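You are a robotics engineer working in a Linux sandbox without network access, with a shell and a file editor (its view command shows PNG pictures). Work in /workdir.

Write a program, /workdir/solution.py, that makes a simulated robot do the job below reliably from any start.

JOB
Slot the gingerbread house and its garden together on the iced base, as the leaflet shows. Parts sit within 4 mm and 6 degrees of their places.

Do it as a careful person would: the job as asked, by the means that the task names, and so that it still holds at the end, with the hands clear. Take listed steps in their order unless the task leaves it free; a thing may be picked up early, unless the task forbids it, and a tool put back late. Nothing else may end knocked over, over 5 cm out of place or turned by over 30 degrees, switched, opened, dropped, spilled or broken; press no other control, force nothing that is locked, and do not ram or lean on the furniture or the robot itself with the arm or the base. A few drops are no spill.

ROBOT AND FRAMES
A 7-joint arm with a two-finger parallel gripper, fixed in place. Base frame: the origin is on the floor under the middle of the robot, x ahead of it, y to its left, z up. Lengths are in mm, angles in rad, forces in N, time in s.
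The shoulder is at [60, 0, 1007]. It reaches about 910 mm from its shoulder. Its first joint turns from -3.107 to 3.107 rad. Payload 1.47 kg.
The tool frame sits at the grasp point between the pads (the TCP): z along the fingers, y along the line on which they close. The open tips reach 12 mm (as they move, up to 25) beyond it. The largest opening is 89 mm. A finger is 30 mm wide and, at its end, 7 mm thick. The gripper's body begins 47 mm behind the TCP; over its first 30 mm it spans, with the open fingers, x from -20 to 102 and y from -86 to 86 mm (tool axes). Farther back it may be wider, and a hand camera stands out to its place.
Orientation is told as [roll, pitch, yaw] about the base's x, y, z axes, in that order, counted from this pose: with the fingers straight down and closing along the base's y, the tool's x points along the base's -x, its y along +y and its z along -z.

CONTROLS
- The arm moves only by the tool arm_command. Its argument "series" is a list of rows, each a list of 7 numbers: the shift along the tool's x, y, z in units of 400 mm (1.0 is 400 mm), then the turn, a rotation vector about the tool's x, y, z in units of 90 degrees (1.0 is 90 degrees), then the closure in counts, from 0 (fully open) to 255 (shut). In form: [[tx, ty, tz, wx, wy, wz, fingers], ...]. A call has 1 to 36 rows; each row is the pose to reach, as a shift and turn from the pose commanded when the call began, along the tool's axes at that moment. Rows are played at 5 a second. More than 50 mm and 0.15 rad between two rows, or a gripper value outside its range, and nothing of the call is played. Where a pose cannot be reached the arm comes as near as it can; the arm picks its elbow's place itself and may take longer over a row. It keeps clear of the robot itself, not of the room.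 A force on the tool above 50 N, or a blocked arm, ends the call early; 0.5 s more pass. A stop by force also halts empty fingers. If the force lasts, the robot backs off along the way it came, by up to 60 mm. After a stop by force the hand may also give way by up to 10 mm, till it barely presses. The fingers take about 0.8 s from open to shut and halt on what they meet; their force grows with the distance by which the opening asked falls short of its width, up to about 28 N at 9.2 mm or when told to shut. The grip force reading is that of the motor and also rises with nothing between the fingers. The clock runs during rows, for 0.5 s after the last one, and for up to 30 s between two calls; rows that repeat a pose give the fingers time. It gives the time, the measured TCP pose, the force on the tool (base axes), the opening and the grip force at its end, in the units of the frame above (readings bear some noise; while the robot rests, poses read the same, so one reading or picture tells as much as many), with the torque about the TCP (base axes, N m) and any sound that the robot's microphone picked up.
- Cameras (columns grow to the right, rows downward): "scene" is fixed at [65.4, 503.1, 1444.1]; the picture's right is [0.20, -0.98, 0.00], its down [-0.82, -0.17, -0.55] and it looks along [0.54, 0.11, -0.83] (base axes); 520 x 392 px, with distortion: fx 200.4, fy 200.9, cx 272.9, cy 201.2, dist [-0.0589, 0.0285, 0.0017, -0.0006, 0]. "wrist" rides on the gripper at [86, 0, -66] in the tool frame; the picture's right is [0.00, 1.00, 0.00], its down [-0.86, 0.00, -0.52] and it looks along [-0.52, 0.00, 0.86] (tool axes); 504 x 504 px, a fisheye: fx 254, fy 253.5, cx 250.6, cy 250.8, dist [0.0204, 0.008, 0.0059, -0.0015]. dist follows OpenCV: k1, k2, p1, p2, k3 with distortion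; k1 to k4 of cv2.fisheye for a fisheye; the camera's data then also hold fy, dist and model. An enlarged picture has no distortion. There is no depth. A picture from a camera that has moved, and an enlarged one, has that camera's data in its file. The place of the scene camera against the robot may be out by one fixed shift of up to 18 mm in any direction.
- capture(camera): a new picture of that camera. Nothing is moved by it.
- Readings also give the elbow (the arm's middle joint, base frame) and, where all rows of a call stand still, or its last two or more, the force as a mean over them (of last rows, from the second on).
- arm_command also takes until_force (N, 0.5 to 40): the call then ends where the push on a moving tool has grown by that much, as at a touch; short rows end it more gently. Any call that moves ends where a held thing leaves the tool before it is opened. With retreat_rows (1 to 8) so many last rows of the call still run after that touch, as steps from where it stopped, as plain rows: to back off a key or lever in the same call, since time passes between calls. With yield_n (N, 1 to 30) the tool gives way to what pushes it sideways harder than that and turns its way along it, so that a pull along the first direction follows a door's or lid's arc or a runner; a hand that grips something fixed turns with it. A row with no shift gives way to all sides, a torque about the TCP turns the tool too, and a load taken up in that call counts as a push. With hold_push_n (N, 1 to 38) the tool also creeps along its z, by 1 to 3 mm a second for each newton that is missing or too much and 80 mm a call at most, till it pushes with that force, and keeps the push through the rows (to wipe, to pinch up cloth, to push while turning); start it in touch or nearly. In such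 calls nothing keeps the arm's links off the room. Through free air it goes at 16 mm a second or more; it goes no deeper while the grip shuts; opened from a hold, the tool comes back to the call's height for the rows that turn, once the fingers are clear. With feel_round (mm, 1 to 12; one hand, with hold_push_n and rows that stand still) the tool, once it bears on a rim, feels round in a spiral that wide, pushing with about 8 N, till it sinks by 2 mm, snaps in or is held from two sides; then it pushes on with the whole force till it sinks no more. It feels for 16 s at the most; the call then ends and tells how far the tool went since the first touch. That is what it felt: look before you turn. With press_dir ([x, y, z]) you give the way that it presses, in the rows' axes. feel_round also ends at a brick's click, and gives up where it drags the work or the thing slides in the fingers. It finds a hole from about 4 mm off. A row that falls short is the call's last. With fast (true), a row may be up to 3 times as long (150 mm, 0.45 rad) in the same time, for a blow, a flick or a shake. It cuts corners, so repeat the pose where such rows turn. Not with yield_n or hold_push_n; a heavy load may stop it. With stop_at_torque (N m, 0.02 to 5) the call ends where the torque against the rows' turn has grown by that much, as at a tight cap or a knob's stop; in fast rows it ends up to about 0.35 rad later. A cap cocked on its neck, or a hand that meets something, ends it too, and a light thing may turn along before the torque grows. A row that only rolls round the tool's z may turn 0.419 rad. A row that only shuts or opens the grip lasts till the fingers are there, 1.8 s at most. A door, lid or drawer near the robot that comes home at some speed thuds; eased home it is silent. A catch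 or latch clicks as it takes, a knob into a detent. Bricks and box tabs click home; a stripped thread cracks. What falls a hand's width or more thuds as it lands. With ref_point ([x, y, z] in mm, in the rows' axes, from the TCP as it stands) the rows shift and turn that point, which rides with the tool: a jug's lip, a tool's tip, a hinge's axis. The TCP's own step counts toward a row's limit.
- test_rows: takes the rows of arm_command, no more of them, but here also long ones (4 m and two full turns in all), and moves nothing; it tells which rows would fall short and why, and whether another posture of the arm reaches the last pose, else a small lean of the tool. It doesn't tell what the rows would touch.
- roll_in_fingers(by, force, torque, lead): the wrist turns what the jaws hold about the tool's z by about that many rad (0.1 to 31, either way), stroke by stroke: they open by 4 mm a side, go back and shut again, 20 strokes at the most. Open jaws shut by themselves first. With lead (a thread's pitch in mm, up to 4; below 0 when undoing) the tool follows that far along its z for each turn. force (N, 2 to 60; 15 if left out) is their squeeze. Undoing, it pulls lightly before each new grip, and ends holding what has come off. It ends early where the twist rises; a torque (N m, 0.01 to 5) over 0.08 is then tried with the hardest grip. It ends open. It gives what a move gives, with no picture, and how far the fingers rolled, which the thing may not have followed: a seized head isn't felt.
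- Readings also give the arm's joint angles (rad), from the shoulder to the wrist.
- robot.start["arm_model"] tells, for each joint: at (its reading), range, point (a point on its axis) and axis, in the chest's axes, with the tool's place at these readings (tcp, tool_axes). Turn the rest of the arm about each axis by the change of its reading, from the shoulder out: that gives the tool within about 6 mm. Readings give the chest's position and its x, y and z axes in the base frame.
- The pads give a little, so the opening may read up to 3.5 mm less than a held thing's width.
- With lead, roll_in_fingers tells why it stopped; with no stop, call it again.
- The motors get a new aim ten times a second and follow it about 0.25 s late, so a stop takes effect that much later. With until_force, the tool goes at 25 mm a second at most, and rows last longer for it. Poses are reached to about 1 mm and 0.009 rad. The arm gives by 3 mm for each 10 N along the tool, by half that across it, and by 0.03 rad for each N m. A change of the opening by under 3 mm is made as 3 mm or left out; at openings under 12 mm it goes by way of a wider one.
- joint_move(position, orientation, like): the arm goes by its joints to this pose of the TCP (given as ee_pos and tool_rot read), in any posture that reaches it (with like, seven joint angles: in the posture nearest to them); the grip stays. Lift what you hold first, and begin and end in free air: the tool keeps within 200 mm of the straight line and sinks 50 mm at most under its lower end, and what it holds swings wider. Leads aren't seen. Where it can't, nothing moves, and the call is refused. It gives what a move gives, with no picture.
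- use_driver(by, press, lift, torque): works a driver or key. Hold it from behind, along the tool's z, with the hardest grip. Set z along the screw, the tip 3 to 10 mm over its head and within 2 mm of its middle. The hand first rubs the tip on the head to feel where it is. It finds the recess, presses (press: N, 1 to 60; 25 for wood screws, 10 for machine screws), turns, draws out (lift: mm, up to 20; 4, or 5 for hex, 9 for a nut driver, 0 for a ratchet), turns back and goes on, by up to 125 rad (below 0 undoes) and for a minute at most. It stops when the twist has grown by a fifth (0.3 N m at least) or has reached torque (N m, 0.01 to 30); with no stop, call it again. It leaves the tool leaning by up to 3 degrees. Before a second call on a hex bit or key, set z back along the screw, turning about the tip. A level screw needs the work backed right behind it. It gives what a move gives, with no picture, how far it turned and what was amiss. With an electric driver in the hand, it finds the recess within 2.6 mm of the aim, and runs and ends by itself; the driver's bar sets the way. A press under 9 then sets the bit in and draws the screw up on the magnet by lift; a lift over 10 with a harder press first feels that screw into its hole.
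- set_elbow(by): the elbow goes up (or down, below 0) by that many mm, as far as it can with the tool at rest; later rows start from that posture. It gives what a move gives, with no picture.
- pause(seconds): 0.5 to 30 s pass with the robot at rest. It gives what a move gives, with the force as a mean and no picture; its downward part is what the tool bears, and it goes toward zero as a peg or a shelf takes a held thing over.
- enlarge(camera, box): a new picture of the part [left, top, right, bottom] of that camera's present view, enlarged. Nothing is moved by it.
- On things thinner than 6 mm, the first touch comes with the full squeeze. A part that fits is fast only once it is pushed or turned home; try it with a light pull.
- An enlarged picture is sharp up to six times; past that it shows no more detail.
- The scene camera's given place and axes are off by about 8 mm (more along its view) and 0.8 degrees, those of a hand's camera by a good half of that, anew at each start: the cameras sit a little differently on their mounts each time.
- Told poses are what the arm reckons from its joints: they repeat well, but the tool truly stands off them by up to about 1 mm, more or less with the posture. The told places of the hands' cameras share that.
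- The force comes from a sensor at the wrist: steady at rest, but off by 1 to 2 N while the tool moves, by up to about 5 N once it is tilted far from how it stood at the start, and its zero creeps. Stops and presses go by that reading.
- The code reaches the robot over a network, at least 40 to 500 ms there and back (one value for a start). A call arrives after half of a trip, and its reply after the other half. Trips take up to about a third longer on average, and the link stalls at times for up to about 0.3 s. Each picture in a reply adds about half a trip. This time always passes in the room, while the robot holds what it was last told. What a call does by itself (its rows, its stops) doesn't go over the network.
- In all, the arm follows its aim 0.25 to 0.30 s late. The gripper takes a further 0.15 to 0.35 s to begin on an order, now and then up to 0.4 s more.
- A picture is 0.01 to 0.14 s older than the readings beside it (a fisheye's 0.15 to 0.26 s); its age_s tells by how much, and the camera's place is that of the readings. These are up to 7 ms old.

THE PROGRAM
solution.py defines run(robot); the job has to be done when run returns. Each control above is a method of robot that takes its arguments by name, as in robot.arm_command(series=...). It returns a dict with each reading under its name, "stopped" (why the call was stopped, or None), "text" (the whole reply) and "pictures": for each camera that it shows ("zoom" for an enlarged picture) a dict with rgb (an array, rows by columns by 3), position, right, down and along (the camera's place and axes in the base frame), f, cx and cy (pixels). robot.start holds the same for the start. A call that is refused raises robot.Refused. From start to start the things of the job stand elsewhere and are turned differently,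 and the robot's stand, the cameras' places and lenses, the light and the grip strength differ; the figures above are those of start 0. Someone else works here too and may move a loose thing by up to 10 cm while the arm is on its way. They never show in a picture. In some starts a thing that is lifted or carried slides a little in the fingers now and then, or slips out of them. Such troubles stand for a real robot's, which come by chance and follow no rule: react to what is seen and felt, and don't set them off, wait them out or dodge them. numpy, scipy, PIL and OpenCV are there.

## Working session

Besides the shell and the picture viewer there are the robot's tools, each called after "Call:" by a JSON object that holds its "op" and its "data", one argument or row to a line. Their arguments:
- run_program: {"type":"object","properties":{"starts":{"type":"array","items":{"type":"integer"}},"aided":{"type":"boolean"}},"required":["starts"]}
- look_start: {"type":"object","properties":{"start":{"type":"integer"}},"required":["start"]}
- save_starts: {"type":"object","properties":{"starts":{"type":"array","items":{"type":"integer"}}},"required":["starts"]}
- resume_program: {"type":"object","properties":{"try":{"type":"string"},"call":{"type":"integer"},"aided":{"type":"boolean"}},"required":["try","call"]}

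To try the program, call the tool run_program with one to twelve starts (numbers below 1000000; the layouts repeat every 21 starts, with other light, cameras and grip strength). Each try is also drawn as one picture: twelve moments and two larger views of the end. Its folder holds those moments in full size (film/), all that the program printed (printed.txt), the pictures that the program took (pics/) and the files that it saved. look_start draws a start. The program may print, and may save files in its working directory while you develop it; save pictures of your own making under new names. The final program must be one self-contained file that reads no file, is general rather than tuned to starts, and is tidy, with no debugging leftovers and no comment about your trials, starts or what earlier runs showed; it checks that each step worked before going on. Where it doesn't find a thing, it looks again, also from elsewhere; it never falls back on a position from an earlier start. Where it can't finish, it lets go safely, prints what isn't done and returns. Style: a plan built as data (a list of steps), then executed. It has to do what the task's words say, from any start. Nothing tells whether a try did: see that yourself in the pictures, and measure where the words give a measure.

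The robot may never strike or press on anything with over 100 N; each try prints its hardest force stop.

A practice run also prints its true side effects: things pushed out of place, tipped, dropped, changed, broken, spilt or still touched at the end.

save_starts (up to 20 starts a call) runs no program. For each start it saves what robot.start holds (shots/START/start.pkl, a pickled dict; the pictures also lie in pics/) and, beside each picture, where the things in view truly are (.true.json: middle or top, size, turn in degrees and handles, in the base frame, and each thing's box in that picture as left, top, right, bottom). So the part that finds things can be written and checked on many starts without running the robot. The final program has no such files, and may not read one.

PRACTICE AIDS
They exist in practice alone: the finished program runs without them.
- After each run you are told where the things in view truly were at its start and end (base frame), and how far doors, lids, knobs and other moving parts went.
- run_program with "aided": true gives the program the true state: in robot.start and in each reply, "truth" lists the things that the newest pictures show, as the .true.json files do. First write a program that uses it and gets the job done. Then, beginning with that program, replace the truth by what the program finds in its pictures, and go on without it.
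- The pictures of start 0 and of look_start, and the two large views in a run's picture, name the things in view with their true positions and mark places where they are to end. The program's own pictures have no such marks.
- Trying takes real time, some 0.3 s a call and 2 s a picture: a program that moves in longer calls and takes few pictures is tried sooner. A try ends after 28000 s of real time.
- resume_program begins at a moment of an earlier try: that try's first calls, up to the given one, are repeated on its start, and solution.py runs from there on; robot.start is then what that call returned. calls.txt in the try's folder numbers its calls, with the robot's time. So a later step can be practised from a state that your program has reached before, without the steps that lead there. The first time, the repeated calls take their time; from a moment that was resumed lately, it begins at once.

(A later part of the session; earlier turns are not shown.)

```bash
cd /workdir && sed -n 1,290p src/70_scene.py
```

```text
# ---------------------------------------------------------------------------------------------
# Looking, and getting about
# ---------------------------------------------------------------------------------------------

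class Eyes:
    """Takes the pictures."""

    def __init__(self, robot, arm):
        self.robot, self.arm, self.wide = robot, arm, robot.start["pictures"]
        self.told_mount = inverse(arm.pose) @ told_pose(self.wide["wrist"])
        self.cameras = {"wrist": Camera(self.told_mount), "scene": Camera(np.eye(4))}
        for name, camera in self.cameras.items():
            camera.gains = grey_gains(self.wide[name]["rgb"])

    def view(self, name, picture):
        carrier = Frame(self.arm.pose if name == "wrist" else told_pose(picture))
        shape = hand(round(self.arm.opening))[name == "scene"]
        return View(picture, self.cameras[name], carrier, Body("hand", shape, self.arm.pose))

    def look(self, name, points=None):
        """A view from that camera, enlarged round the points where they are in sight."""
        wide = self.view(name, self.wide[name])
        places = np.zeros((0, 2)) if points is None else wide.project(points)
        places = places[wide.shows(places, 0)]
        if len(places):
            size = int(np.clip(np.ptp(places, axis=0).max(), 84, 300))
            corner = np.clip((places.min(0) + places.max(0) - size) / 2, 0, (wide.width - size, wide.height - size))
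            left, top = corner.astype(int).tolist()
            picture = self.robot.enlarge(camera=name, box=[left, top, left + size, top + size])["pictures"]["zoom"]
        else:
            picture = self.robot.capture(camera=name)["pictures"][name]
        if name == "wrist":
            self.arm.sighted(told_pose(picture) @ inverse(self.told_mount))
        return self.view(name, picture)


def around(body, margin):
    """The corners of a box round the body."""
    return carry(body.pose, list(product(*zip(body.shape.low - margin, body.shape.high + margin))))


def side_in_sight(part, lenses, bodies):
    """How much of a part's side, or of the snowman's face, can be seen from each of the lenses' places."""
    points = carry(part.pose, part.shape.points[::len(part.shape.points) // 24 + 1])
    sights = unit(lenses[:, None] - points)
    rays = points[:, None] + sights[:, :, None] * np.arange(5, 125, 5)[:, None]
    size, facing = part.shape.high - part.shape.low, sights @ part.pose[:3, :2]
    seen = -2 * facing[..., 1] if part.kind is SNOWMEN else np.abs(facing) @ unit(size[1::-1])
    for body in bodies:
        if body is not part and body.shape.distance(carry(inverse(body.pose), points), 90).min() < 90:
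            seen *= body.shape.distance(carry(inverse(body.pose), rays), 1).min(-1) > 0
    return seen.mean(1)


class Mover:
    """Takes the hand, and what it holds, from place to place without touching anything."""

    ROOM = 16.0
    LENS = np.array([86.0, 0.0, -66.0])
    UNSEEN = (Body("loose things", TABLE, shift(z=TABLE_HEIGHT + 52)),)

    def __init__(self, arm, bodies):
        self.arm, self.kinematics, self.bodies = arm, arm.kinematics, bodies

    def room(self, poses, cap=ROOM, also=()):
        arm, poses = self.arm, np.reshape(poses, (-1, 4, 4))
        others = [body for body in self.bodies if not body.rides_on(arm.tool)] + list(also)
        moving = [(hand(round(arm.opening))[1], np.eye(4))]
        moving += [(body.shape, inverse(arm.pose) @ body.pose) for body in self.bodies if body.rides_on(arm.tool)]
        return np.min([clearance(shape, poses @ T, others, cap) for shape, T in moving], 0)

    def passable(self, poses, room):
        steps = np.array(steps_through(poses, 12, 0.08))
        return self.kinematics.strain(steps).max() < np.inf and self.room(steps, room + 0.1).min() >= room

    def ways_out(self, T):
        """Poses in free air to which a straight move leads from the pose, with their distances."""
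        room = min(6, self.room(T)[0]) - 1
        for lift, pull in product((0, 35, 70, 110, 160, 230), (0, 60, 140)):
            way = shift(*(lift * Z - pull * self.kinematics.outward(T[:3, 3]))) @ T
            if self.kinematics.strain(way) < np.inf and self.room(way, also=self.UNSEEN)[0] >= self.ROOM:
                if lift + pull == 0 or self.kinematics.stretch(T) > 640 or self.passable([T, way], room):
                    yield lift + 1.5 * pull, way

    def route(self, goal):
        arm = self.arm
        (posture,), (awkward,) = self.kinematics.postures(goal)
        if awkward == np.inf:
            raise Trouble("a pose is out of reach")
        windings, (distance, angle) = arm.windings(goal, posture), apart(arm.pose, goal)
        if distance < 130 and angle < 0.5 and not windings:
            if self.passable([arm.pose, goal], min(6, *self.room([arm.pose, goal])) - 1.5):
                return [goal]
        pairs = product(self.ways_out(arm.pose), self.ways_out(goal))
        for (_, out), (_, back) in sorted(pairs, key=lambda pair: pair[0][0] + pair[1][0]):
            sweep = arm.sweep(out, back, windings)
            if self.passable(sweep, self.ROOM - 1):
                return sweep + [goal]
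        raise Trouble("no way is free")

    def travel(self, goal):
        arm = self.arm
        for attempt in range(3):
            if attempt == 2 or (arm.is_tangled() and (attempt or apart(arm.pose, goal)[0] > 130)):
                self.untangle()
            if self.kinematics.swivel(arm.joints) > 0.35:
                arm.raise_elbow()
            if arm.follow(self.route(goal)):
                return
            if arm.stopped:
                break
        raise Trouble("the arm didn't get through")

    def untangle(self):
        """Goes high up, and there by the joints into the usual posture."""
        arm = self.arm
        outward = self.kinematics.outward(arm.pose[:3, 3])
        high = self.kinematics.points[1] * (1, 1, 0) + 400 * outward + (TABLE_HEIGHT + 400) * Z
        ways = [way for _, way in sorted(self.ways_out(arm.pose), key=lambda way: way[0])]
        arm.follow(ways[:1] + [pose(arm.pose[:3, :3], high)])
        if arm.pose[2, 3] > TABLE_HEIGHT + 270:
            T = shift(*high) @ tool_turn(bearing(outward))
            arm.jump(T, self.kinematics.postures(T)[0][0])

    def vantages(self, point, distances, part=None):
        """Goes to one pose after another from which the hand camera sees the point, each from a new side.

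        With a part, it prefers poses that show the part's side.
        """
        outward, used = bearing(self.kinematics.outward(point)), []
        leans = [(0, 0), (40, 0), (55, 0)] + [(25, towards) for towards in range(0, 360, 60)]
        turns = np.array([tool_turn(outward + yaw * DEG, lean * DEG, outward + towards * DEG)
                          for yaw in range(-140, 141, 35) for lean, towards in leans])
        sights = unit([(-0.18, 0, 1)] + ([(-0.3, -0.8, 1), (-0.3, 0.8, 1)] if part else []))

        def angles(A, B):
            return np.arccos(np.clip((np.einsum("kij,ij->k", A[:, :3, :3], B[:3, :3]) - 1) / 2, -1, 1))

        for distance in distances:
            poses = np.concatenate([shift(*point) @ turns @ shift(*-self.LENS - distance * sight) for sight in sights])
            lenses = carry_many(poses, self.LENS[None])[:, 0]
            costs = self.kinematics.postures(poses)[1] + 0.5 * leaning(poses) + 0.3 * angles(poses, self.arm.pose)
            for T, lens in used:
                costs += 2 * ramp(-angles(poses, T), -1.6, 0) + 3 * ramp(unit(lenses - point) @ unit(lens - point), 0.8, 1)
            if part:
                costs -= 7 * side_in_sight(part, lenses, self.bodies)
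            costs[self.room(poses, 30) < 30] = np.inf
            for k in np.argsort(costs)[:min(6, np.isfinite(costs).sum())]:
                try:
                    self.travel(poses[k])
                except Trouble:
                    continue
                used.append((poses[k], lenses[k]))
                yield
                break

    def overview(self, heading, lean):
        """Goes high up, to look over the table in that direction."""
        shoulder = self.kinematics.points[1] * (1, 1, 0)
        T = shift(*shoulder) @ turn(Z, heading) @ shift(330 + 160 * lean, 0, TABLE_HEIGHT + 370) @ tool_turn(0, lean)
        if self.arm.pose[2, 3] < TABLE_HEIGHT + 340:
            with suppress(Trouble):
                return self.travel(T)
        if not self.arm.jump(T, self.kinematics.postures(T)[0][0]):
            self.travel(T)


# ---------------------------------------------------------------------------------------------
# Keeping track of where things are
# ---------------------------------------------------------------------------------------------

# Each board's shape, its marks while nothing has been taken from it, and those that last.
BOARDS = {"base": (BASE, BASE_MARKS, BASE_MARKS), "rack": (RACK, FULL_RACK_MARKS, RACK_MARKS),
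          "tray": (TRAY, FULL_TRAY_MARKS, TRAY_MARKS)}
ON_TABLE = freedom((5, 5, 0.03), (0.03, 0.03, 1.5))
JUST_MEASURED = freedom((1.5, 1.5, 0.03), (0.03, 0.03, 0.4))
UNDER_HAND = freedom((5, 5, 1), (0.15, 0.15, 1.5))
UPSETS = (np.eye(4), rocked(X, 11), rocked(X, -11), shift(z=DEPTH), rocked(Y, 7), rocked(Y, -7))


class Scene:
    """Finds the things on the table and measures them."""

    def __init__(self, eyes, mover):
        self.eyes, self.mover, self.bodies = eyes, mover, mover.bodies
        self.table = Body("table", TABLE, shift(z=TABLE_HEIGHT))
        self.boards = {name: Body(name, shape, np.eye(4)) for name, (shape, *_) in BOARDS.items()}
        self.base, self.leaflet = self.boards["base"], Body("leaflet", LEAFLET, np.eye(4))
        self.parts = [Part(step, step.stock, self.boards[step.board]) if step.board else Part(step, np.eye(4))
                      for step in PLAN]
        self.bodies.append(self.table)
        self.surveyed = False

    def load(self, board):
        return [board] + [part for part in self.parts if part.parent is board]

    def know(self, *bodies):
        self.bodies += [body for body in bodies if body not in self.bodies]

    def forget(self, body):
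        self.bodies[:] = [other for other in self.bodies if other is not body]

    def fit(self, views, bodies, free, reach, priors=None):
        """A fit in which boards lie level on the table, and the fixed camera may be a little off."""
        level = {board: spot(*board.position[:2], self.table.position[2] - board.shape.low[2], bearing(board.pose[:, 0]))
                 for board in self.boards.values() if board in free}
        fixed = self.eyes.cameras["scene"]
        if any(view.camera is fixed for view in views):
            free = {fixed: freedom(1.5, 0.02)} | free
        return Fit(views, bodies, free, self.bodies, reach, level | (priors or {}))

    def look_over(self, turns, lean=25):
        """Wide views of the table from high up, round the direction of the base."""
        heading, views = bearing(self.mover.kinematics.outward(self.base.position)), []
        for angle in turns:
            with suppress(Trouble):
                self.mover.overview(np.clip(heading + angle * DEG, -2, 2), lean * DEG)
            views.append(self.eyes.look("wrist"))
        return views

    def survey(self):
        """Finds the boards and the leaflet, and calibrates both cameras on them."""
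        eyes, height = self.eyes, self.table.position[2]
        first = [eyes.view(name, picture) for name, picture in eyes.wide.items()]
        self.base.local = max((vote([view], BASE_MARKS, height) for view in first), key=lambda found: found[0])[1]
        views = self.look_over((0,), 50) + self.look_over((40, 0, -40))
        for board in self.boards.values():
            self.guess_board(board, views)
            self.know(*self.load(board))
        self.leaflet.local = vote(views, LEAFLET_MARKS, height, 100, 6)[1]
        if clearance(LEAFLET, self.leaflet.pose, self.boards.values(), 5)[0] > -5:
            self.know(self.leaflet)
        for board in self.boards.values():
            self.find_board(board, self.calibrate if board is self.base else self.measure_board)
        self.calibrate_fixed_camera()
        self.surveyed = True
        return views

    def guess_board(self, board, views):
        _, at_first, lasting = BOARDS[board.name]
        pattern, near = (lasting, board.pose) if self.surveyed else (at_first, None)
        board.local = vote(views, pattern, self.table.position[2], near=near)[1] @ shift(z=BOARD)

    def find_board(self, board, measure):
        """Measures a board where it should be; if it isn't there, looks for it, farther round each time."""
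        last = board.local
        for turns in ((), (0, 40, -40), (80, 20, -20, -80), (120, 60, -60, -120)):
            if turns:
                self.guess_board(board, self.look_over(turns))
            if measure(board):
                return
            board.local = last
        raise Trouble(f"the {board.name} isn't to be seen")

    def calibrate(self, base):
        """Measures the base from several sides, and with it the hand camera's mount and colour cast."""
        camera, views, fit = self.eyes.cameras["wrist"], [], None
        for _ in self.mover.vantages(base.position, (320, 220, 220, 220)):
            views.append(self.eyes.look("wrist", around(base, 10)))
            if len(views) == 1:
                self.balance(views[0])
                if self.fit(views, [base], {base: freedom(10, (0.5, 0.5, 3))}, 14).support(base)[1] < 0.5:
                    return False
        if len(views) > 2:
            fit = self.fit(views, [base], {base: freedom(10, (0.05, 0.05, 3)), camera: freedom(5, 0.6)}, 10,
                           {camera: self.eyes.told_mount})
            self.table.local = shift(z=base.position[2] + BASE.low[2])
        return fit is not None and fit.support(base)[1] > 0.6

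    def balance(self, view):
        """Sets a camera's gains so that the icing on the base is white."""
        cells = np.array(list(product(range(-120, 121, 4), range(-100, 101, 4), [0])))
        places = view.project(carry(self.base.pose, cells))
        columns, rows = places[view.shows(places)].astype(int).T
        if len(rows) > 200:
            view.camera.gains = grey_gains(view.picture["rgb"][rows, columns])
            view.balance()

    def calibrate_fixed_camera(self):
        camera = self.eyes.cameras["scene"]
        views = [self.eyes.look("scene", around(board, 25)) for board in self.boards.values()]
        self.balance(views[0])
        for view in views:
            view.balance()
        seen, guessed = vote(views[:1], BASE_MARKS, self.table.position[2])
        offset = self.base.position - guessed[:3, 3] - BOARD * Z
        if seen > 0.5 and np.linalg.norm(offset) < 50:
            camera.local = shift(*(offset @ views[0].pose[:3, :3]))
        bodies = [body for board in self.boards.values() for body in self.load(board)]
        self.fit(views, bodies, {camera: freedom(15, 1)}, 14, {camera: np.eye(4)})
```

```bash
cd /workdir && sed -n 291,540p src/70_scene.py
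```

```text
    def measure_board(self, board):
        """Measures a board and what stands on it from above. Tells whether it is there."""
        for _ in self.mover.vantages(carry(board.pose, board.shape.centre), (320, 260)):
            view = self.eyes.look("wrist", around(board, 20))
            fit = self.fit([view], self.load(board), {board: freedom((10, 10, 1.5), (0.15, 0.15, 3))}, 16)
            found, shares = np.array([fit.support(body) for body in self.load(board)]).T
            if (found[0] > 80 and shares[0] > 0.65) or found.sum() > 0.5 * (found / (shares + 1e-9)).sum() + 20:
                return True
        return False

    def misfits(self, board):
        """The parts on a board that a look from above doesn't show as they should be."""
        for _ in self.mover.vantages(carry(board.pose, board.shape.centre), (300,)):
            fit = self.fit([self.eyes.look("wrist", around(board, 20))], self.load(board), {board: ON_TABLE}, 8)
            return [part for part in self.load(board)[1:] if fit.support(part)[1] < 0.5]
        return []

    def measure(self, part, closely):
        """Measures a part where it should be, or from afar its board. Tells whether it is there."""
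        board = part.parent
        view = self.eyes.look("wrist", around(part, 90 if board and not closely else 30))
        if not board:
            part.put(part.pose, Frame(shift(*part.middle)))
            fit = self.fit([view], [part], {part.parent: ON_TABLE}, 6 if closely else 10)
        elif closely:
            fit = self.fit([view], self.load(board), {part: part.kind.play, board: JUST_MEASURED}, 3.5)
        else:
            fit = self.fit([view], self.load(board), {board: ON_TABLE}, 10)
        found = fit.finds(part) or (board and not closely and fit.finds(board))
        if not found:
            fit.undo()
        part.put(part.pose, board)
        return found

    def measure_held(self, part, place, wary):
        """Measures how the part lies in the fingers, and the board under it. Tells whether the board is there.

        The hand camera judges heights poorly. So the part is taken to sit as deep in the fingers as it
        did, unless a wary look with both cameras shows plainly that it has slid.
        """
        board, goal, hold = place.parent, Body("", part.shape, place.goal()), part.parent
        near = [body for body in self.load(board)[1:] if np.linalg.norm(body.position - goal.position) < 110]
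        view = self.eyes.look("wrist", np.r_[around(part, 8), around(goal, 20)])

        def fitted(views, slid, reach):
            free = {board: UNDER_HAND, hold: hold.play(slid)} | {body: freedom(0.5, 0.3) for body in near}
            fit = self.fit(views, [board, part] + near, free, reach, {hold: hold.likeliest()})
            found = any(fit.finds(body) for body in [board] + near)
            fit.undo(near if found else free)
            return fit, found

        if wary and hold.flat:
            fit, _ = fitted([view, self.eyes.look("scene", around(goal, 70))], True, 8)
            slip = between(fit.before[hold], hold.local)
            if not (fit.finds(part) and (hold.felt or slip[2] < -4 or abs(slip[4]) > 2.3 * DEG)):
                hold.local = fit.before[hold]
        fit, found = fitted([view], False, 5)
        if part.kind is CANES and hold.flat:
            self.count_stripes(view, part, fit.before[hold])
        hold.measured |= found
        return found

    def count_stripes(self, view, cane, before):
        """Finds the tilt of a held cane. Its stripes look alike, so the fit starts from several."""
        hold, results = cane.parent, []
        start = before @ shift(y=between(before, hold.local)[1])
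        for angle in (0, 3, -3, 6, -6):
            hold.local = start @ turn(Y, angle * DEG)
            fit = self.fit([view], [cane], {hold: freedom((1.5, 0.05, 0.02), (0.15, 3, 0.15))}, 2.5, {hold: start})
            results.append((fit.support(cane)[0] * (1 - 0.01 * abs(angle)), hold.local))
        hold.local = max(results, key=lambda result: result[0])[1]

    def examine(self, part, from_here=False):
        """Tells whether a part is about where it should be, and measures it."""
        if part.kind is not SNOWMEN:
            return bool(self.look_round(part, from_here))
        for _ in range(3):
            views = self.look_round(part)
            if not views:
                return False
            before = part.pose
            if not self.find_nose(part, views):
                part.local = part.local @ turn(Z, 120 * DEG)
            if apart(before, part.pose)[1] < 25 * DEG:
                break
        return True

    def look_round(self, part, from_here=False):
        """Measures a part from two sides. Returns the views, if they show it."""
        points, board = around(part, 25), part.parent
        views = [self.eyes.look("wrist", points)] if from_here else []
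        for _ in self.mover.vantages(points.mean(0), [200] * (2 - len(views)), part):
            views.append(self.eyes.look("wrist", points))
        free = {part: part.kind.misfit if board else freedom(3, 5)}
        if board:
            free |= {board: ON_TABLE} | {view.carrier: freedom(0.5, 0.12) for view in views}
        believed, best, found = part.local, 0.0, {}
        for k, upset in enumerate(UPSETS):
            part.local = believed @ upset
            fit = self.fit(views, self.load(board) if board else [part], free, 6)
            share = fit.support(part)[1] - 0.15 * (k > 0)
            if fit.finds(part) and share > max(best, 0.4):
                best, found = share, {frame: frame.local for frame in free}
            fit.undo()
            if best > 0.65:
                break
        for frame, local in ({part: believed} | found).items():
            frame.local = local
        if found and not board:
            self.lay_level(part)
        return views if found else []

    def relief(self):
        """The height of the table, or of a board, in each cell of the map, and whether a slot is there."""
        height = self.table.position[2]
        low, high = (np.array([board.shape.distance(carry(inverse(board.pose), plane(height + z))) < 0
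                               for board in self.boards.values()]) for z in (4, 16))
        relief = np.max([np.where(cells, board.position[2], height) for cells, board in zip(low, self.boards.values())], 0)
        return relief, maximum_filter((low & ~high).any(0), 3)

    def lay_level(self, part):
        """Takes a part that is seen all but at rest on the table or on a board to lie just so."""
        up, middle = part.level_side(), part.middle
        if up is not None:
            T = stood(part.shape, turn(np.cross(up, Z), 1) @ pose(part.pose[:3, :3]))
            ground = [self.table] + list(self.boards.values())
            for floor in [body.position[2] for body in ground]:
                there = shift(*middle[:2], floor) @ T
                if abs(carry(there, part.shape.centre)[2] - middle[2]) < 3:
                    if abs(clearance(part.shape, there, ground, 1)[0]) < 0.5:
                        return part.put(there)

    def find(self, part, views=()):
        """Searches for a part that isn't where it should be. Tells whether it is found."""
        self.forget(part)
        tried = []
        for point in self.hunches(part, views):
            if sum(np.linalg.norm(point - other) < 30 for other in tried) < 2:
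                tried.append(point)
                if self.identify(part, point):
                    return True
        return False

    def hunches(self, part, views):
        """Where to look for a part: wherever something stands out, and on the boards.

        With no views to start from, the part was seen before, and the search spreads from there.
        """
        height, last = self.table.position[2] + 28, None if views else part.middle[:2]
        if not views:
            yield np.r_[last, height]
        for turns in ((0, 40, -40), (20, -20, -65, 65), (0, 45, 90, -45, -90)):
            points = list(self.oddities(views or self.look_over(turns), height)[:4])
            points += [np.r_[carry(board.pose, board.shape.centre)[:2], height] for board in self.boards.values()]
            yield from points if last is None else sorted(points, key=lambda point: np.linalg.norm(point[:2] - last))
            views = ()

    def oddities(self, views, height):
        """Points within reach where the views show something unknown on the table, the plainest first."""
        known, cells = [body for body in self.bodies if body is not self.table], plane(height)
        busy, seen = sum(corners_and_curves(view, view.cover(known + [view.hand], 4) | view.cover(
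            [body for body in known if body is self.leaflet], 20), height) for view in views)
        reach = np.linalg.norm((cells - self.mover.kinematics.points[1])[..., :2], axis=-1)
        score = busy / (seen + 1) * (reach > 250) * (reach < 950)
        for body in known:
            if body.parent is None:
                margin = 28 if body is self.leaflet else 8
                score *= body.shape.distance(carry(inverse(body.pose), cells - 18 * Z), 30) > margin
        peaks = (score == maximum_filter(score, 19)) & (score > 0.03)
        return cells[peaks][np.argsort(-score[peaks])]

    def identify(self, part, point):
        """Looks from several sides whether the part is near the point, and measures how it lies.

        Where something like it shows, but not how it lies, it looks again, at that thing's side.
        """
        views = []
        for count in (3, 2, 2):
            box, vantages = point + np.c_[rectangle(230, 230), np.zeros(4)], self.mover.vantages(
                point, [240] * count, part if views else None)
            views = views[-2:] + [self.eyes.look("wrist", box) for _ in vantages]
            likely, fits = self.recognise(part, point, views) if len(views) > 1 else (False, False)
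            if fits:
                self.know(part)
                if part.kind is SNOWMEN:
                    self.find_nose(part, views)
                if self.examine(part):
                    return True
                self.forget(part)
            if not (likely or fits):
                return False
            point = part.middle
        return False

    def recognise(self, part, point, views):
        """Tells whether the views show something like the part, and whether its outline fits; if so, puts it there."""
        known = [body for body in self.bodies if body is not self.table]
        ghost, middle = Body(part.name, part.shape, np.eye(4)), shift(*part.shape.centre)

        def tried(T):
            ghost.put(T, Frame(T @ middle))
            fit = Fit(views, [ghost], {ghost.parent: freedom(4, 6)}, self.bodies + [ghost], 4)
            found, share = fit.support(ghost)
            gap = clearance(part.shape, ghost.pose, self.bodies, 10)[0]
            adrift = max(ramp(gap, 2.5, 8), ramp(-gap, 2, 4))
            found *= all(np.mean(body.shape.distance(carry(inverse(body.pose) @ ghost.pose, part.shape.points)) < 1) < 0.6
                         for body in known if isinstance(body, Part))
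            return found * share ** 2 * (1 - 0.8 * adrift), found > 30 and share > 0.55, ghost.pose

        def best(results):
            return max(results, key=lambda result: result[0])

        sheets = [Sheet(view, part.shape, point, known) for view in views]
        poses = np.array(likely_poses(sheets, part.kind, point, *self.relief()) + [part.pose])
        agreement = sum(sheet.agreement(poses) for sheet in sheets)
        first = best(map(tried, poses))
        alike = first[2] @ part.kind.lookalikes
        alike = alike[np.argsort(-sum(sheet.agreement(alike) for sheet in sheets))[:24]]
        _, fits, T = best([first, *map(tried, alike)])
        likely = agreement.max() > 0.3
        if fits or likely:
            part.put(T if fits else poses[agreement.argmax()])
        return likely, fits

    def find_nose(self, snowman, views):
        """Turns the snowman about his axis to where the views show his nose. Tells whether they do."""
        angles, nose = np.arange(0, 360, 1.5) * DEG, np.array([(0, -y, 38) for y in (12.2, 13.2, 14.2)])
        points = carry_many(snowman.pose @ np.array([turn(Z, angle) for angle in angles]), nose)
        score = np.zeros(len(angles))
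        for view in views:
            depth, _ = view.trace(points[:, 1], [Body("", Shape(*SNOWMAN.solids[:-1]), snowman.pose)])
            clear = depth > np.linalg.norm(points[:, 1] - view.pose[:3, 3], axis=1)
            score += clear * likeness(ORANGE, view.sample(view.project(points))).mean(1)
        score = gaussian_filter1d(score, 2.5, mode="wrap")
        if score.max() > 0.25:
            snowman.local = snowman.local @ turn(Z, angles[score.argmax()])
        return score.max() > 0.25
```

```bash
cd /workdir && cat src/75_insert.py src/80_build.py
```

```text
# ---------------------------------------------------------------------------------------------
# Setting a part in by sight and touch
# ---------------------------------------------------------------------------------------------

class Guess:
    """The odds of where an opening truly is, counted from where it is seen to be."""

    CELL = 0.1
    GRID = np.stack(np.meshgrid(*[np.arange(-50, 51) * CELL] * 2, indexing="ij"), -1)

    def __init__(self, window, across, doubt):
        """The sight is surer across the pads than along them."""
        self.window = window
        distance = np.hypot(self.GRID @ across / 0.7, self.GRID @ (across[1], -across[0]) / 1.1) / doubt
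        self.odds = (1 + distance ** 2 / 4) ** -3

    def best(self):
        chance = uniform_filter(self.odds, 2 * np.round(self.window / self.CELL) + 1, mode="constant")
        chance = gaussian_filter(chance, 0.3 / self.CELL, mode="constant")
        return self.GRID[np.unravel_index(chance.argmax(), chance.shape)]

    def rule_out(self, offset, widening, far_end, push):
        """Takes in that the part met something at the offset.

        far_end holds the log odds that its +x end did, and push is the sideways force on it.
        """
        miss = offset - self.GRID
        along, across = np.moveaxis(expit((self.window + widening - np.abs(miss)) / 0.15), -1, 0)
        self.odds *= 0.05 + 0.5 * (1 - across) + across * (1 - along) * expit(far_end * np.sign(miss[..., 0]))
        self.odds *= expit(-2 * ramp(np.linalg.norm(push), 0.6, 1.6) * (miss @ unit(push)))
        self.odds /= self.odds.sum()


class Insertion:
    """Brings the held part over a place, lines it up by sight and lowers it by touch.

    Levels are heights over the place. The last rim that the part has to pass is sharp, so there it
    goes down step by step: at rest the wrist feels a touch too light to turn the part in the fingers.
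    By then the part has sunk by about the give.
    """

    TOUCH, PRESS, STEP, GIVE = 1.3, 3.0, 1.2, 0.9

    def __init__(self, scene, part):
        self.scene, self.arm, self.part, self.hold = scene, scene.mover.arm, part, part.parent
        self.place, self.doubt = self.hold.place, 1 if self.hold.origin.parent else 1.5
        self.interlocks = self.place.entry > 2 * DEPTH
        self.rim = DEPTH if self.interlocks else self.place.entry

    def over(self, level, offset=(0, 0)):
        """The tool's pose that has the part at that level and offset."""
        return self.place.goal(offset, level) @ inverse(self.part.pose) @ self.arm.pose

    def error(self):
        return between(self.place.pose, self.part.pose @ inverse(self.place.stance))

    def level(self):
        return self.error()[2]

    def check_grip(self):
        if not self.arm.holds(self.hold.width):
            raise Trouble(f"the {self.part.name} slipped out")

    def look(self, wary=False):
        """Measures the part and the base. Tells whether the part seems to have slid in the fingers."""
        self.check_grip()
        before = self.hold.local
        if not self.scene.measure_held(self.part, self.place, wary):
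            raise Trouble("the base isn't where it was")
        slip = between(before, self.hold.local)
        return abs(slip[2]) > 2.5 or abs(slip[4]) > 3 * DEG

    def line_up(self, level, offset):
        for _ in range(3):
            if np.linalg.norm(self.error()[3:]) > 0.3 * DEG:
                self.arm.settle(self.over(level, offset), self.place.pose[:3, 2])

    def lower(self, level, offset, step):
        way = [self.over(self.level() - 1, offset), self.over(level, offset)]
        return self.arm.follow(way, step=step, until_force=self.PRESS)

    def lift(self, level):
        self.arm.follow([shift(*(level - self.level()) * self.place.pose[:3, 2]) @ self.arm.pose], step=2.5)

    def load(self, rest):
        """The force and the torque on the tool since it read so, in the place's axes."""
        return (self.arm.wrench - rest) @ self.place.pose[:3, :3]

    def feel_down(self, top, bottom, offset):
        """Steps down till the part bears on something. Tells whether it does."""
        rest = self.arm.wrench
        return any(not self.arm.send([self.over(level, offset)] * 3) or self.load(rest)[0, 2] > self.TOUCH
                   for level in np.arange(top, bottom, -self.STEP))

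    def probe(self, offset):
        """Lowers the part at the offset till it meets something. Returns the load then."""
        rest = self.arm.wrench
        if self.level() > self.rim + 9:
            if self.interlocks and self.level() > self.place.entry:
                self.line_up(self.place.entry + 5, offset)
            if not self.lower(self.rim + 5, offset, 1.8):
                return self.load(rest)
            self.look()
        self.line_up(self.rim + 4.5, offset)
        rest = self.arm.wrench
        if not self.feel_down(self.rim + 2 * self.STEP, self.rim - 4, offset):
            self.lower(-2.5, offset, 0.9)
        return self.load(rest)

    def sound(self, top):
        """Touches the base beside the opening, till sight and touch agree on how far the part reaches down.

        Tells whether they differed.
        """
        beside = (0, 8)
        for attempt in range(3):
            self.lift(top)
            self.arm.follow([self.over(top, beside)], step=2.5, swing=0.03)
            self.feel_down(top - self.STEP, self.rim - 12, beside)
            self.check_grip()
            early, top = self.level() - self.rim + self.GIVE, self.rim + 8
            if abs(early) < 2:
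                self.lift(self.rim + 4.5)
                return attempt > 0
            self.hold.let_out(early)
            self.lift(top)
            self.look(wary=True)
        return True

    def far_end(self, force, torque):
        """The log odds that the foot of the part was met at its +x end, and not at the other."""
        points, goal = carry(self.place.stance, self.part.shape.points), self.place.pose
        half = points[points[:, 2] < 1, 0].max() * (self.rim == DEPTH)
        x, _, z = carry(inverse(goal), self.arm.pose[:3, 3]) - self.error()[:3]
        spot_x = x + (-z * force[0] - torque[1]) / max(force[2], self.TOUCH)
        return np.clip(2 * half * spot_x / 30 ** 2, -2.5, 2.5)

    def first_guess(self):
        return Guess(self.place.window, unit(self.hold.pose[:3, 1] @ self.place.pose[:3, :2]), self.doubt)

    def may_let_go(self, attempt):
        """Tells whether the part is in, or at least so far between its fellows that it can't fall."""
        early = self.level() - self.rim
        if self.interlocks and attempt > 4:
            return early < 3
        return early < (-4.8 if self.rim else 14)

    def run(self):
        """Tells whether the part went in."""
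        entry, in_slot = self.place.entry, self.place.entry == DEPTH
        self.scene.mover.travel(self.over(entry + 18))
        if self.place.parent is None:
            self.lower(0.8, (0, 0), 1.2)
            return True
        if self.look(wary=True) and in_slot:
            self.sound(self.rim + 14)
        elif apart(self.arm.pose, self.over(entry + 14))[0] > 6:
            self.arm.follow([self.over(entry + 16)], step=4)
        guess = self.first_guess()
        for attempt in range(6 if self.hold.lay_level else 14):
            force, torque = self.probe(guess.best())
            self.check_grip()
            if self.may_let_go(attempt):
                return True
            early = self.level() - self.rim + self.GIVE
            guess.rule_out(self.error()[:2], 1.2 * (early > 15), self.far_end(force, torque), force[:2])
            if self.interlocks and 2.5 < early < 14:
                self.hold.let_out(early)
                guess = self.first_guess()
            elif in_slot and (abs(early) > 2 or attempt % 5 == 1) and self.sound(self.level() + DEPTH + 3):
                guess = self.first_guess()
            self.lift(max(self.level(), self.rim) + 4.5)
            if self.look(wary=attempt % 2 or self.hold.felt) and in_slot:
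                self.sound(self.rim + 9)
        return False


# ---------------------------------------------------------------------------------------------
# Doing the steps
# ---------------------------------------------------------------------------------------------

class Builder:
    """Carries out the plan.

    The arm goes on for about the overrun before a drop is felt.
    """

    ROUNDS, OVERRUN, TOLERANCE = 16, 70.0, np.array([4, 6 * DEG])

    def __init__(self, robot):
        self.arm = Arm(robot)
        self.kinematics = self.arm.kinematics
        self.mover = Mover(self.arm, [])
        self.scene = Scene(Eyes(robot, self.arm), self.mover)
        self.planner, self.base = Planner(self.scene), self.scene.base

    def prepare(self):
        self.arm.fingers(gap_for(THICK))
        views = self.scene.survey()
        for part in self.scene.parts:
            if part.step.board is None:
                self.scene.find(part, views)
        with suppress(Trouble):
            self.draw_rack_near()

    def draw_rack_near(self):
        """Pulls the rack round a little by one of its parts, if its far parts are hard to reach."""
        rack, kinematics = self.scene.boards["rack"], self.kinematics
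        load = self.scene.load(rack)
        others = [body for body in self.scene.bodies if body not in load and body is not self.scene.table]
        far = [part for part in load[1:] if part.kind in (WALLS, GABLES)]
        middle = shift(*RACK.centre)

        def moved(x, y, degrees):
            return rack.pose @ middle @ spot(x, y, 0, degrees * DEG) @ inverse(middle)

        def effort(x, y, degrees):
            total = 3 * any((x, y, degrees)) + np.hypot(x, y) / 30 + abs(degrees) / 15
            for part in far:
                grips, widths, costs = grips_of(part.kind)
                usual = (grips[:, 2, 2] < -0.7) & (widths == THICK)
                poses = moved(x, y, degrees) @ part.local @ grips[usual]
                total += np.min(costs[usual] + 2 * leaning(poses) + 2 * kinematics.strain(shift(z=25) @ poses))
            return total

        shifts = [(0, 0)] + [tuple(point) for radius in (20, 38) for point in circle(radius, 0, 0, 7, np.pi, 2 * np.pi)]
        moves = sorted(((*point, degrees) for point in shifts for degrees in range(-21, 22, 7)),
                       key=lambda move: effort(*move))
        for move in moves[:moves.index((0, 0, 0))]:
            way = steps_through([rack.pose, moved(*move)], 8, 0.05)
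            if clearance(RACK, way, others, 7).min() >= min(6, clearance(RACK, rack.pose, others, 7)[0] - 1):
                return self.drag(rack, way[-1])

    def drag(self, board, goal):
        """Slides a board over the table by a part that stands in it."""
        for handle in [part for part in self.scene.load(board)[1:] if part.kind is FENCES]:
            transfer = self.planner.best(handle, [Place(handle.pose, board, 0)])
            if transfer:
                grip = self.grasp(handle, transfer).grip
                way = steps_through([board.pose, goal], 2, 0.01)
                self.arm.follow([T @ handle.local @ grip for T in way], step=3, swing=0.02, until_force=25)
                board.local = self.arm.pose @ inverse(handle.local @ grip)
                self.let_go(transfer.width)
                return self.scene.find_board(board, self.scene.measure_board)

    def approach(self, part, grip, opening):
        """Looks at the part on the way to it, and brings the fingers to it."""
        arm = self.arm
        arm.fingers(opening)
        for back, closely in ((2.5 * STANDOFF, False), (STANDOFF, True)):
            T = part.pose @ grip @ shift(z=-back)
            if self.kinematics.postures(T)[1][0] == np.inf or self.mover.room(T)[0] < 3:
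                T = part.pose @ grip @ shift(z=-STANDOFF)
            self.mover.travel(T)
            if not self.scene.measure(part, closely):
                raise Trouble(f"the {part.name} isn't where it was")
        T, gently = part.pose @ grip, 0 if part.parent else 7
        if arm.follow([T @ shift(z=4 - STANDOFF), T @ shift(z=-gently)], step=4.5, until_force=4.5) and gently:
            arm.follow([T], step=1.2, until_force=3)
        if apart(arm.pose, T)[0] > (4 if gently else 2.5):
            part.vain_grips.append(T)
            self.back_off()
            raise Trouble(f"the fingers met something at the {part.name}")

    def slide(self, part, transfer):
        """Presses the fingertips on a flat part and draws it over the ground."""
        arm = self.arm
        self.approach(part, transfer.grip, transfer.width)
        move = transfer.place.pose @ inverse(part.pose)
        way = steps_through([arm.aim, shift(z=-move[2, 3]) @ move @ arm.aim], 2.5, 0.03)
        held = inverse(arm.pose) @ part.pose
        for rows in [[arm.aim] * 8] + [way[k:k + 30] for k in range(0, len(way), 30)]:
            height = shift(z=arm.aim[2, 3] - rows[0][2, 3])
            if not arm.send([height @ T for T in rows], hold_push_n=6, press_dir=(-Z @ arm.aim[:3, :3]).tolist()):
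                break
        there = arm.pose @ held
        part.put(shift(z=part.position[2] - there[2, 3]) @ there)
        self.back_off()
        if not self.scene.examine(part):
            raise Trouble(f"the {part.name} didn't slide along")

    def grasp(self, part, transfer):
        """Closes the fingers on the part. Returns the transfer as gripped."""
        arm = self.arm
        self.approach(part, transfer.grip, gap_for(transfer.width))
        lean = np.arctan2(*part.pose[2, 1:3])
        if part.parent and transfer.width < 10 and DEG < abs(lean) < 12 * DEG:
            part.local = part.local @ shift(z=5) @ turn(X, -lean) @ shift(z=-5)
            arm.follow([part.pose @ transfer.grip], step=3, swing=0.04, until_force=4.5)
        off = between(part.pose @ transfer.grip, arm.pose) * (1, 0, 1, 0, 1, 0)
        arm.fingers(transfer.width - part.kind.squeeze - 4 * ramp(transfer.width, 20, 60))
        if not arm.holds(transfer.width):
            part.vain_grips.append(arm.pose)
            self.let_go(transfer.width)
            raise Trouble(f"the fingers missed the {part.name}")
        return transfer._replace(grip=transfer.grip @ twist(off))

    def back_off(self):
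        self.arm.follow([self.arm.aim @ shift(z=-STANDOFF)], step=10)

    def let_go(self, width):
        self.arm.fingers(gap_for(width))
        self.back_off()

    def is_covered(self, part):
        """Tells whether a part of a later step is in place over this one."""
        later = [other for other in self.scene.parts[self.scene.parts.index(part) + 1:] if other.parent is self.base]
        return part.parent is self.base and clearance(part.shape, shift(z=20) @ part.pose, later, 1)[0] < -2

    def way_up(self):
        """The move that frees a loose part once it is held: straight up, or aslant from under something."""
        def rubbing(way):
            poses = [shift(*way * distance) @ self.arm.aim for distance in range(4, 37, 4)]
            return ramp(-self.mover.room(poses, 2), -1, 2).sum() - way[2] + self.kinematics.strain(poses[-1]) / 10

        return 30 * min([Z] + [unit((x, y, z)) for z in (6, 2, 0.8, 0.2) for x, y in circle(1, count=8)], key=rubbing)

    def pick(self, part, transfer):
        """Takes the part up."""
        arm, depth = self.arm, part.step.entry if part.parent is self.base else STOCK_DEPTH
        transfer = self.grasp(part, transfer)
        origin = Place(part.pose, part.parent, depth)
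        Hold(arm.tool, part, transfer, origin)
        if not arm.follow([shift(*((depth + 9) * Z if origin.parent else self.way_up())) @ arm.aim], step=4):
            raise Trouble(f"the {part.name} didn't come up")

    def sits(self, part):
        """Tells whether the part is in its place. At first it has to be well within the tolerance."""
        there = part in self.scene.bodies and not part.rides_on(self.arm.tool)
        return there and np.max(part.error(self.base) / self.TOLERANCE) < (0.75 if part.puts < 3 else 0.95)

    def put(self, part):
        """Sets the held part where it is to go, lets go and looks at it."""
        hold = part.parent
        while not Insertion(self.scene, part).run():
            if not hold.lay_level:
                raise Trouble(f"the {part.name} won't go in")
            hold.place = Place(hold.origin.pose, None, 0)
        part.put(hold.place.goal() @ part.kind.settles if hold.place.parent else part.pose, self.base)
        if self.sits(part):
            part.puts += 1
        else:
            part.put(part.pose)
        self.let_go(hold.width)
        if not self.scene.examine(part, from_here=True):
            raise Trouble(f"the {part.name} isn't where it was put")
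        if part.parent and not self.sits(part):
            self.scene.examine(part)

    def stands(self, part):
        """Tells whether the part stands in a board about as it should, wherever that board is now."""
        if part.parent:
            self.scene.find_board(part.parent, self.scene.measure_board)
            self.scene.know(part)
            if self.scene.examine(part):
                return True
        self.scene.forget(part)
        return False

    def recover(self, part):
        """Finds out how things stand after a trouble."""
        arm, scene = self.arm, self.scene
        if part.rides_on(arm.tool):
            hold = part.parent
            if arm.holds(hold.width):
                return scene.find_board(self.base, scene.measure_board)
            part.put(part.pose)
            scene.forget(part)
            self.let_go(hold.width)
            back, on = ((place.goal() - part.pose)[:3, 3] * (1, 1, 0) for place in (hold.origin, hold.place))
            way_back = np.linalg.norm(back)
            fell = shift(*unit(back) * min(way_back, self.OVERRUN)) @ part.pose
            for place, close in ((hold.place, np.linalg.norm(on) < 15), (hold.origin, way_back < 2 * self.OVERRUN)):
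                part.put(place.goal(), place.parent)
                if close and self.stands(part):
                    return
            part.put(fell)
        elif part in scene.bodies:
            self.stands(part)

    def inspect(self, part):
        """Looks at a part once more. What differs from before has to be seen twice."""
        sat = self.sits(part)
        if not self.is_covered(part) and not (self.scene.examine(part) and self.sits(part) == sat):
            if not self.scene.examine(part):
                self.scene.forget(part)

    def search(self, part):
        """Finds a lost part, and checks the things that it may have struck."""
        if not self.scene.find(part):
            part.rounds += self.ROUNDS // 2
            return
        for board in self.scene.boards.values():
            if clearance(part.shape, part.pose, [board], 120)[0] < 120:
                for other in self.scene.misfits(board):
                    self.inspect(other)

    def advance(self, part):
        """Does the next thing that brings the part nearer to its place."""
        try:
            if part not in self.scene.bodies:
                self.search(part)
            elif part.rides_on(self.arm.tool):
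                self.put(part)
            elif self.is_covered(part):
                raise Trouble(f"something rests on the {part.name}")
            elif transfer := self.planner.onward(part) or self.planner.aside(part):
                self.pick(part, transfer)
                self.put(part)
            elif transfer := self.planner.slide(part):
                self.slide(part, transfer)
            else:
                raise Trouble(f"no grip suits the {part.name}")
        except Trouble:
            with suppress(Trouble):
                self.recover(part)
        if self.sits(part):
            part.put(part.pose, self.base)

    def work_off(self):
        """Works on the first step that isn't done, till all are."""
        while undone := [part for part in self.scene.parts if not self.sits(part)]:
            part = max(undone, key=lambda part: part.rides_on(self.arm.tool))
            part.rounds += 1
            if part.rounds > self.ROUNDS:
                raise Trouble(f"the {part.name} can't be put in its place")
            self.advance(part)

    def build(self):
        self.prepare()
        self.work_off()
        for part in self.scene.parts:
            self.inspect(part)
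        self.work_off()

    def withdraw(self):
        """Sets down what the hand may still hold, and takes the hand clear."""
        arm, scene = self.arm, self.scene
        for part in [part for part in scene.parts if part.rides_on(arm.tool)]:
            hold = part.parent
            with suppress(Trouble):
                self.mover.travel(shift(z=hold.origin.entry + 15) @ hold.origin.pose @ inverse(part.pose) @ arm.pose)
            arm.follow([shift(z=scene.table.position[2] - arm.pose[2, 3]) @ arm.aim], step=4, until_force=3)
            part.put(part.pose)
            self.let_go(hold.width)
        with suppress(Trouble):
            self.mover.overview(np.clip(bearing(self.kinematics.outward(self.base.position)), -2, 2), 0)


def run(robot):
    builder = Builder(robot)
    try:
        builder.build()
    except (Trouble, robot.Refused) as trouble:
        print(f"Stopped: {trouble}.")
    left = [part.name for part in builder.scene.parts if not builder.sits(part)]
    with suppress(robot.Refused):
        builder.withdraw()
    print(f"Not in place: {', '.join(left)}." if left else "The house and its garden are built.")
```

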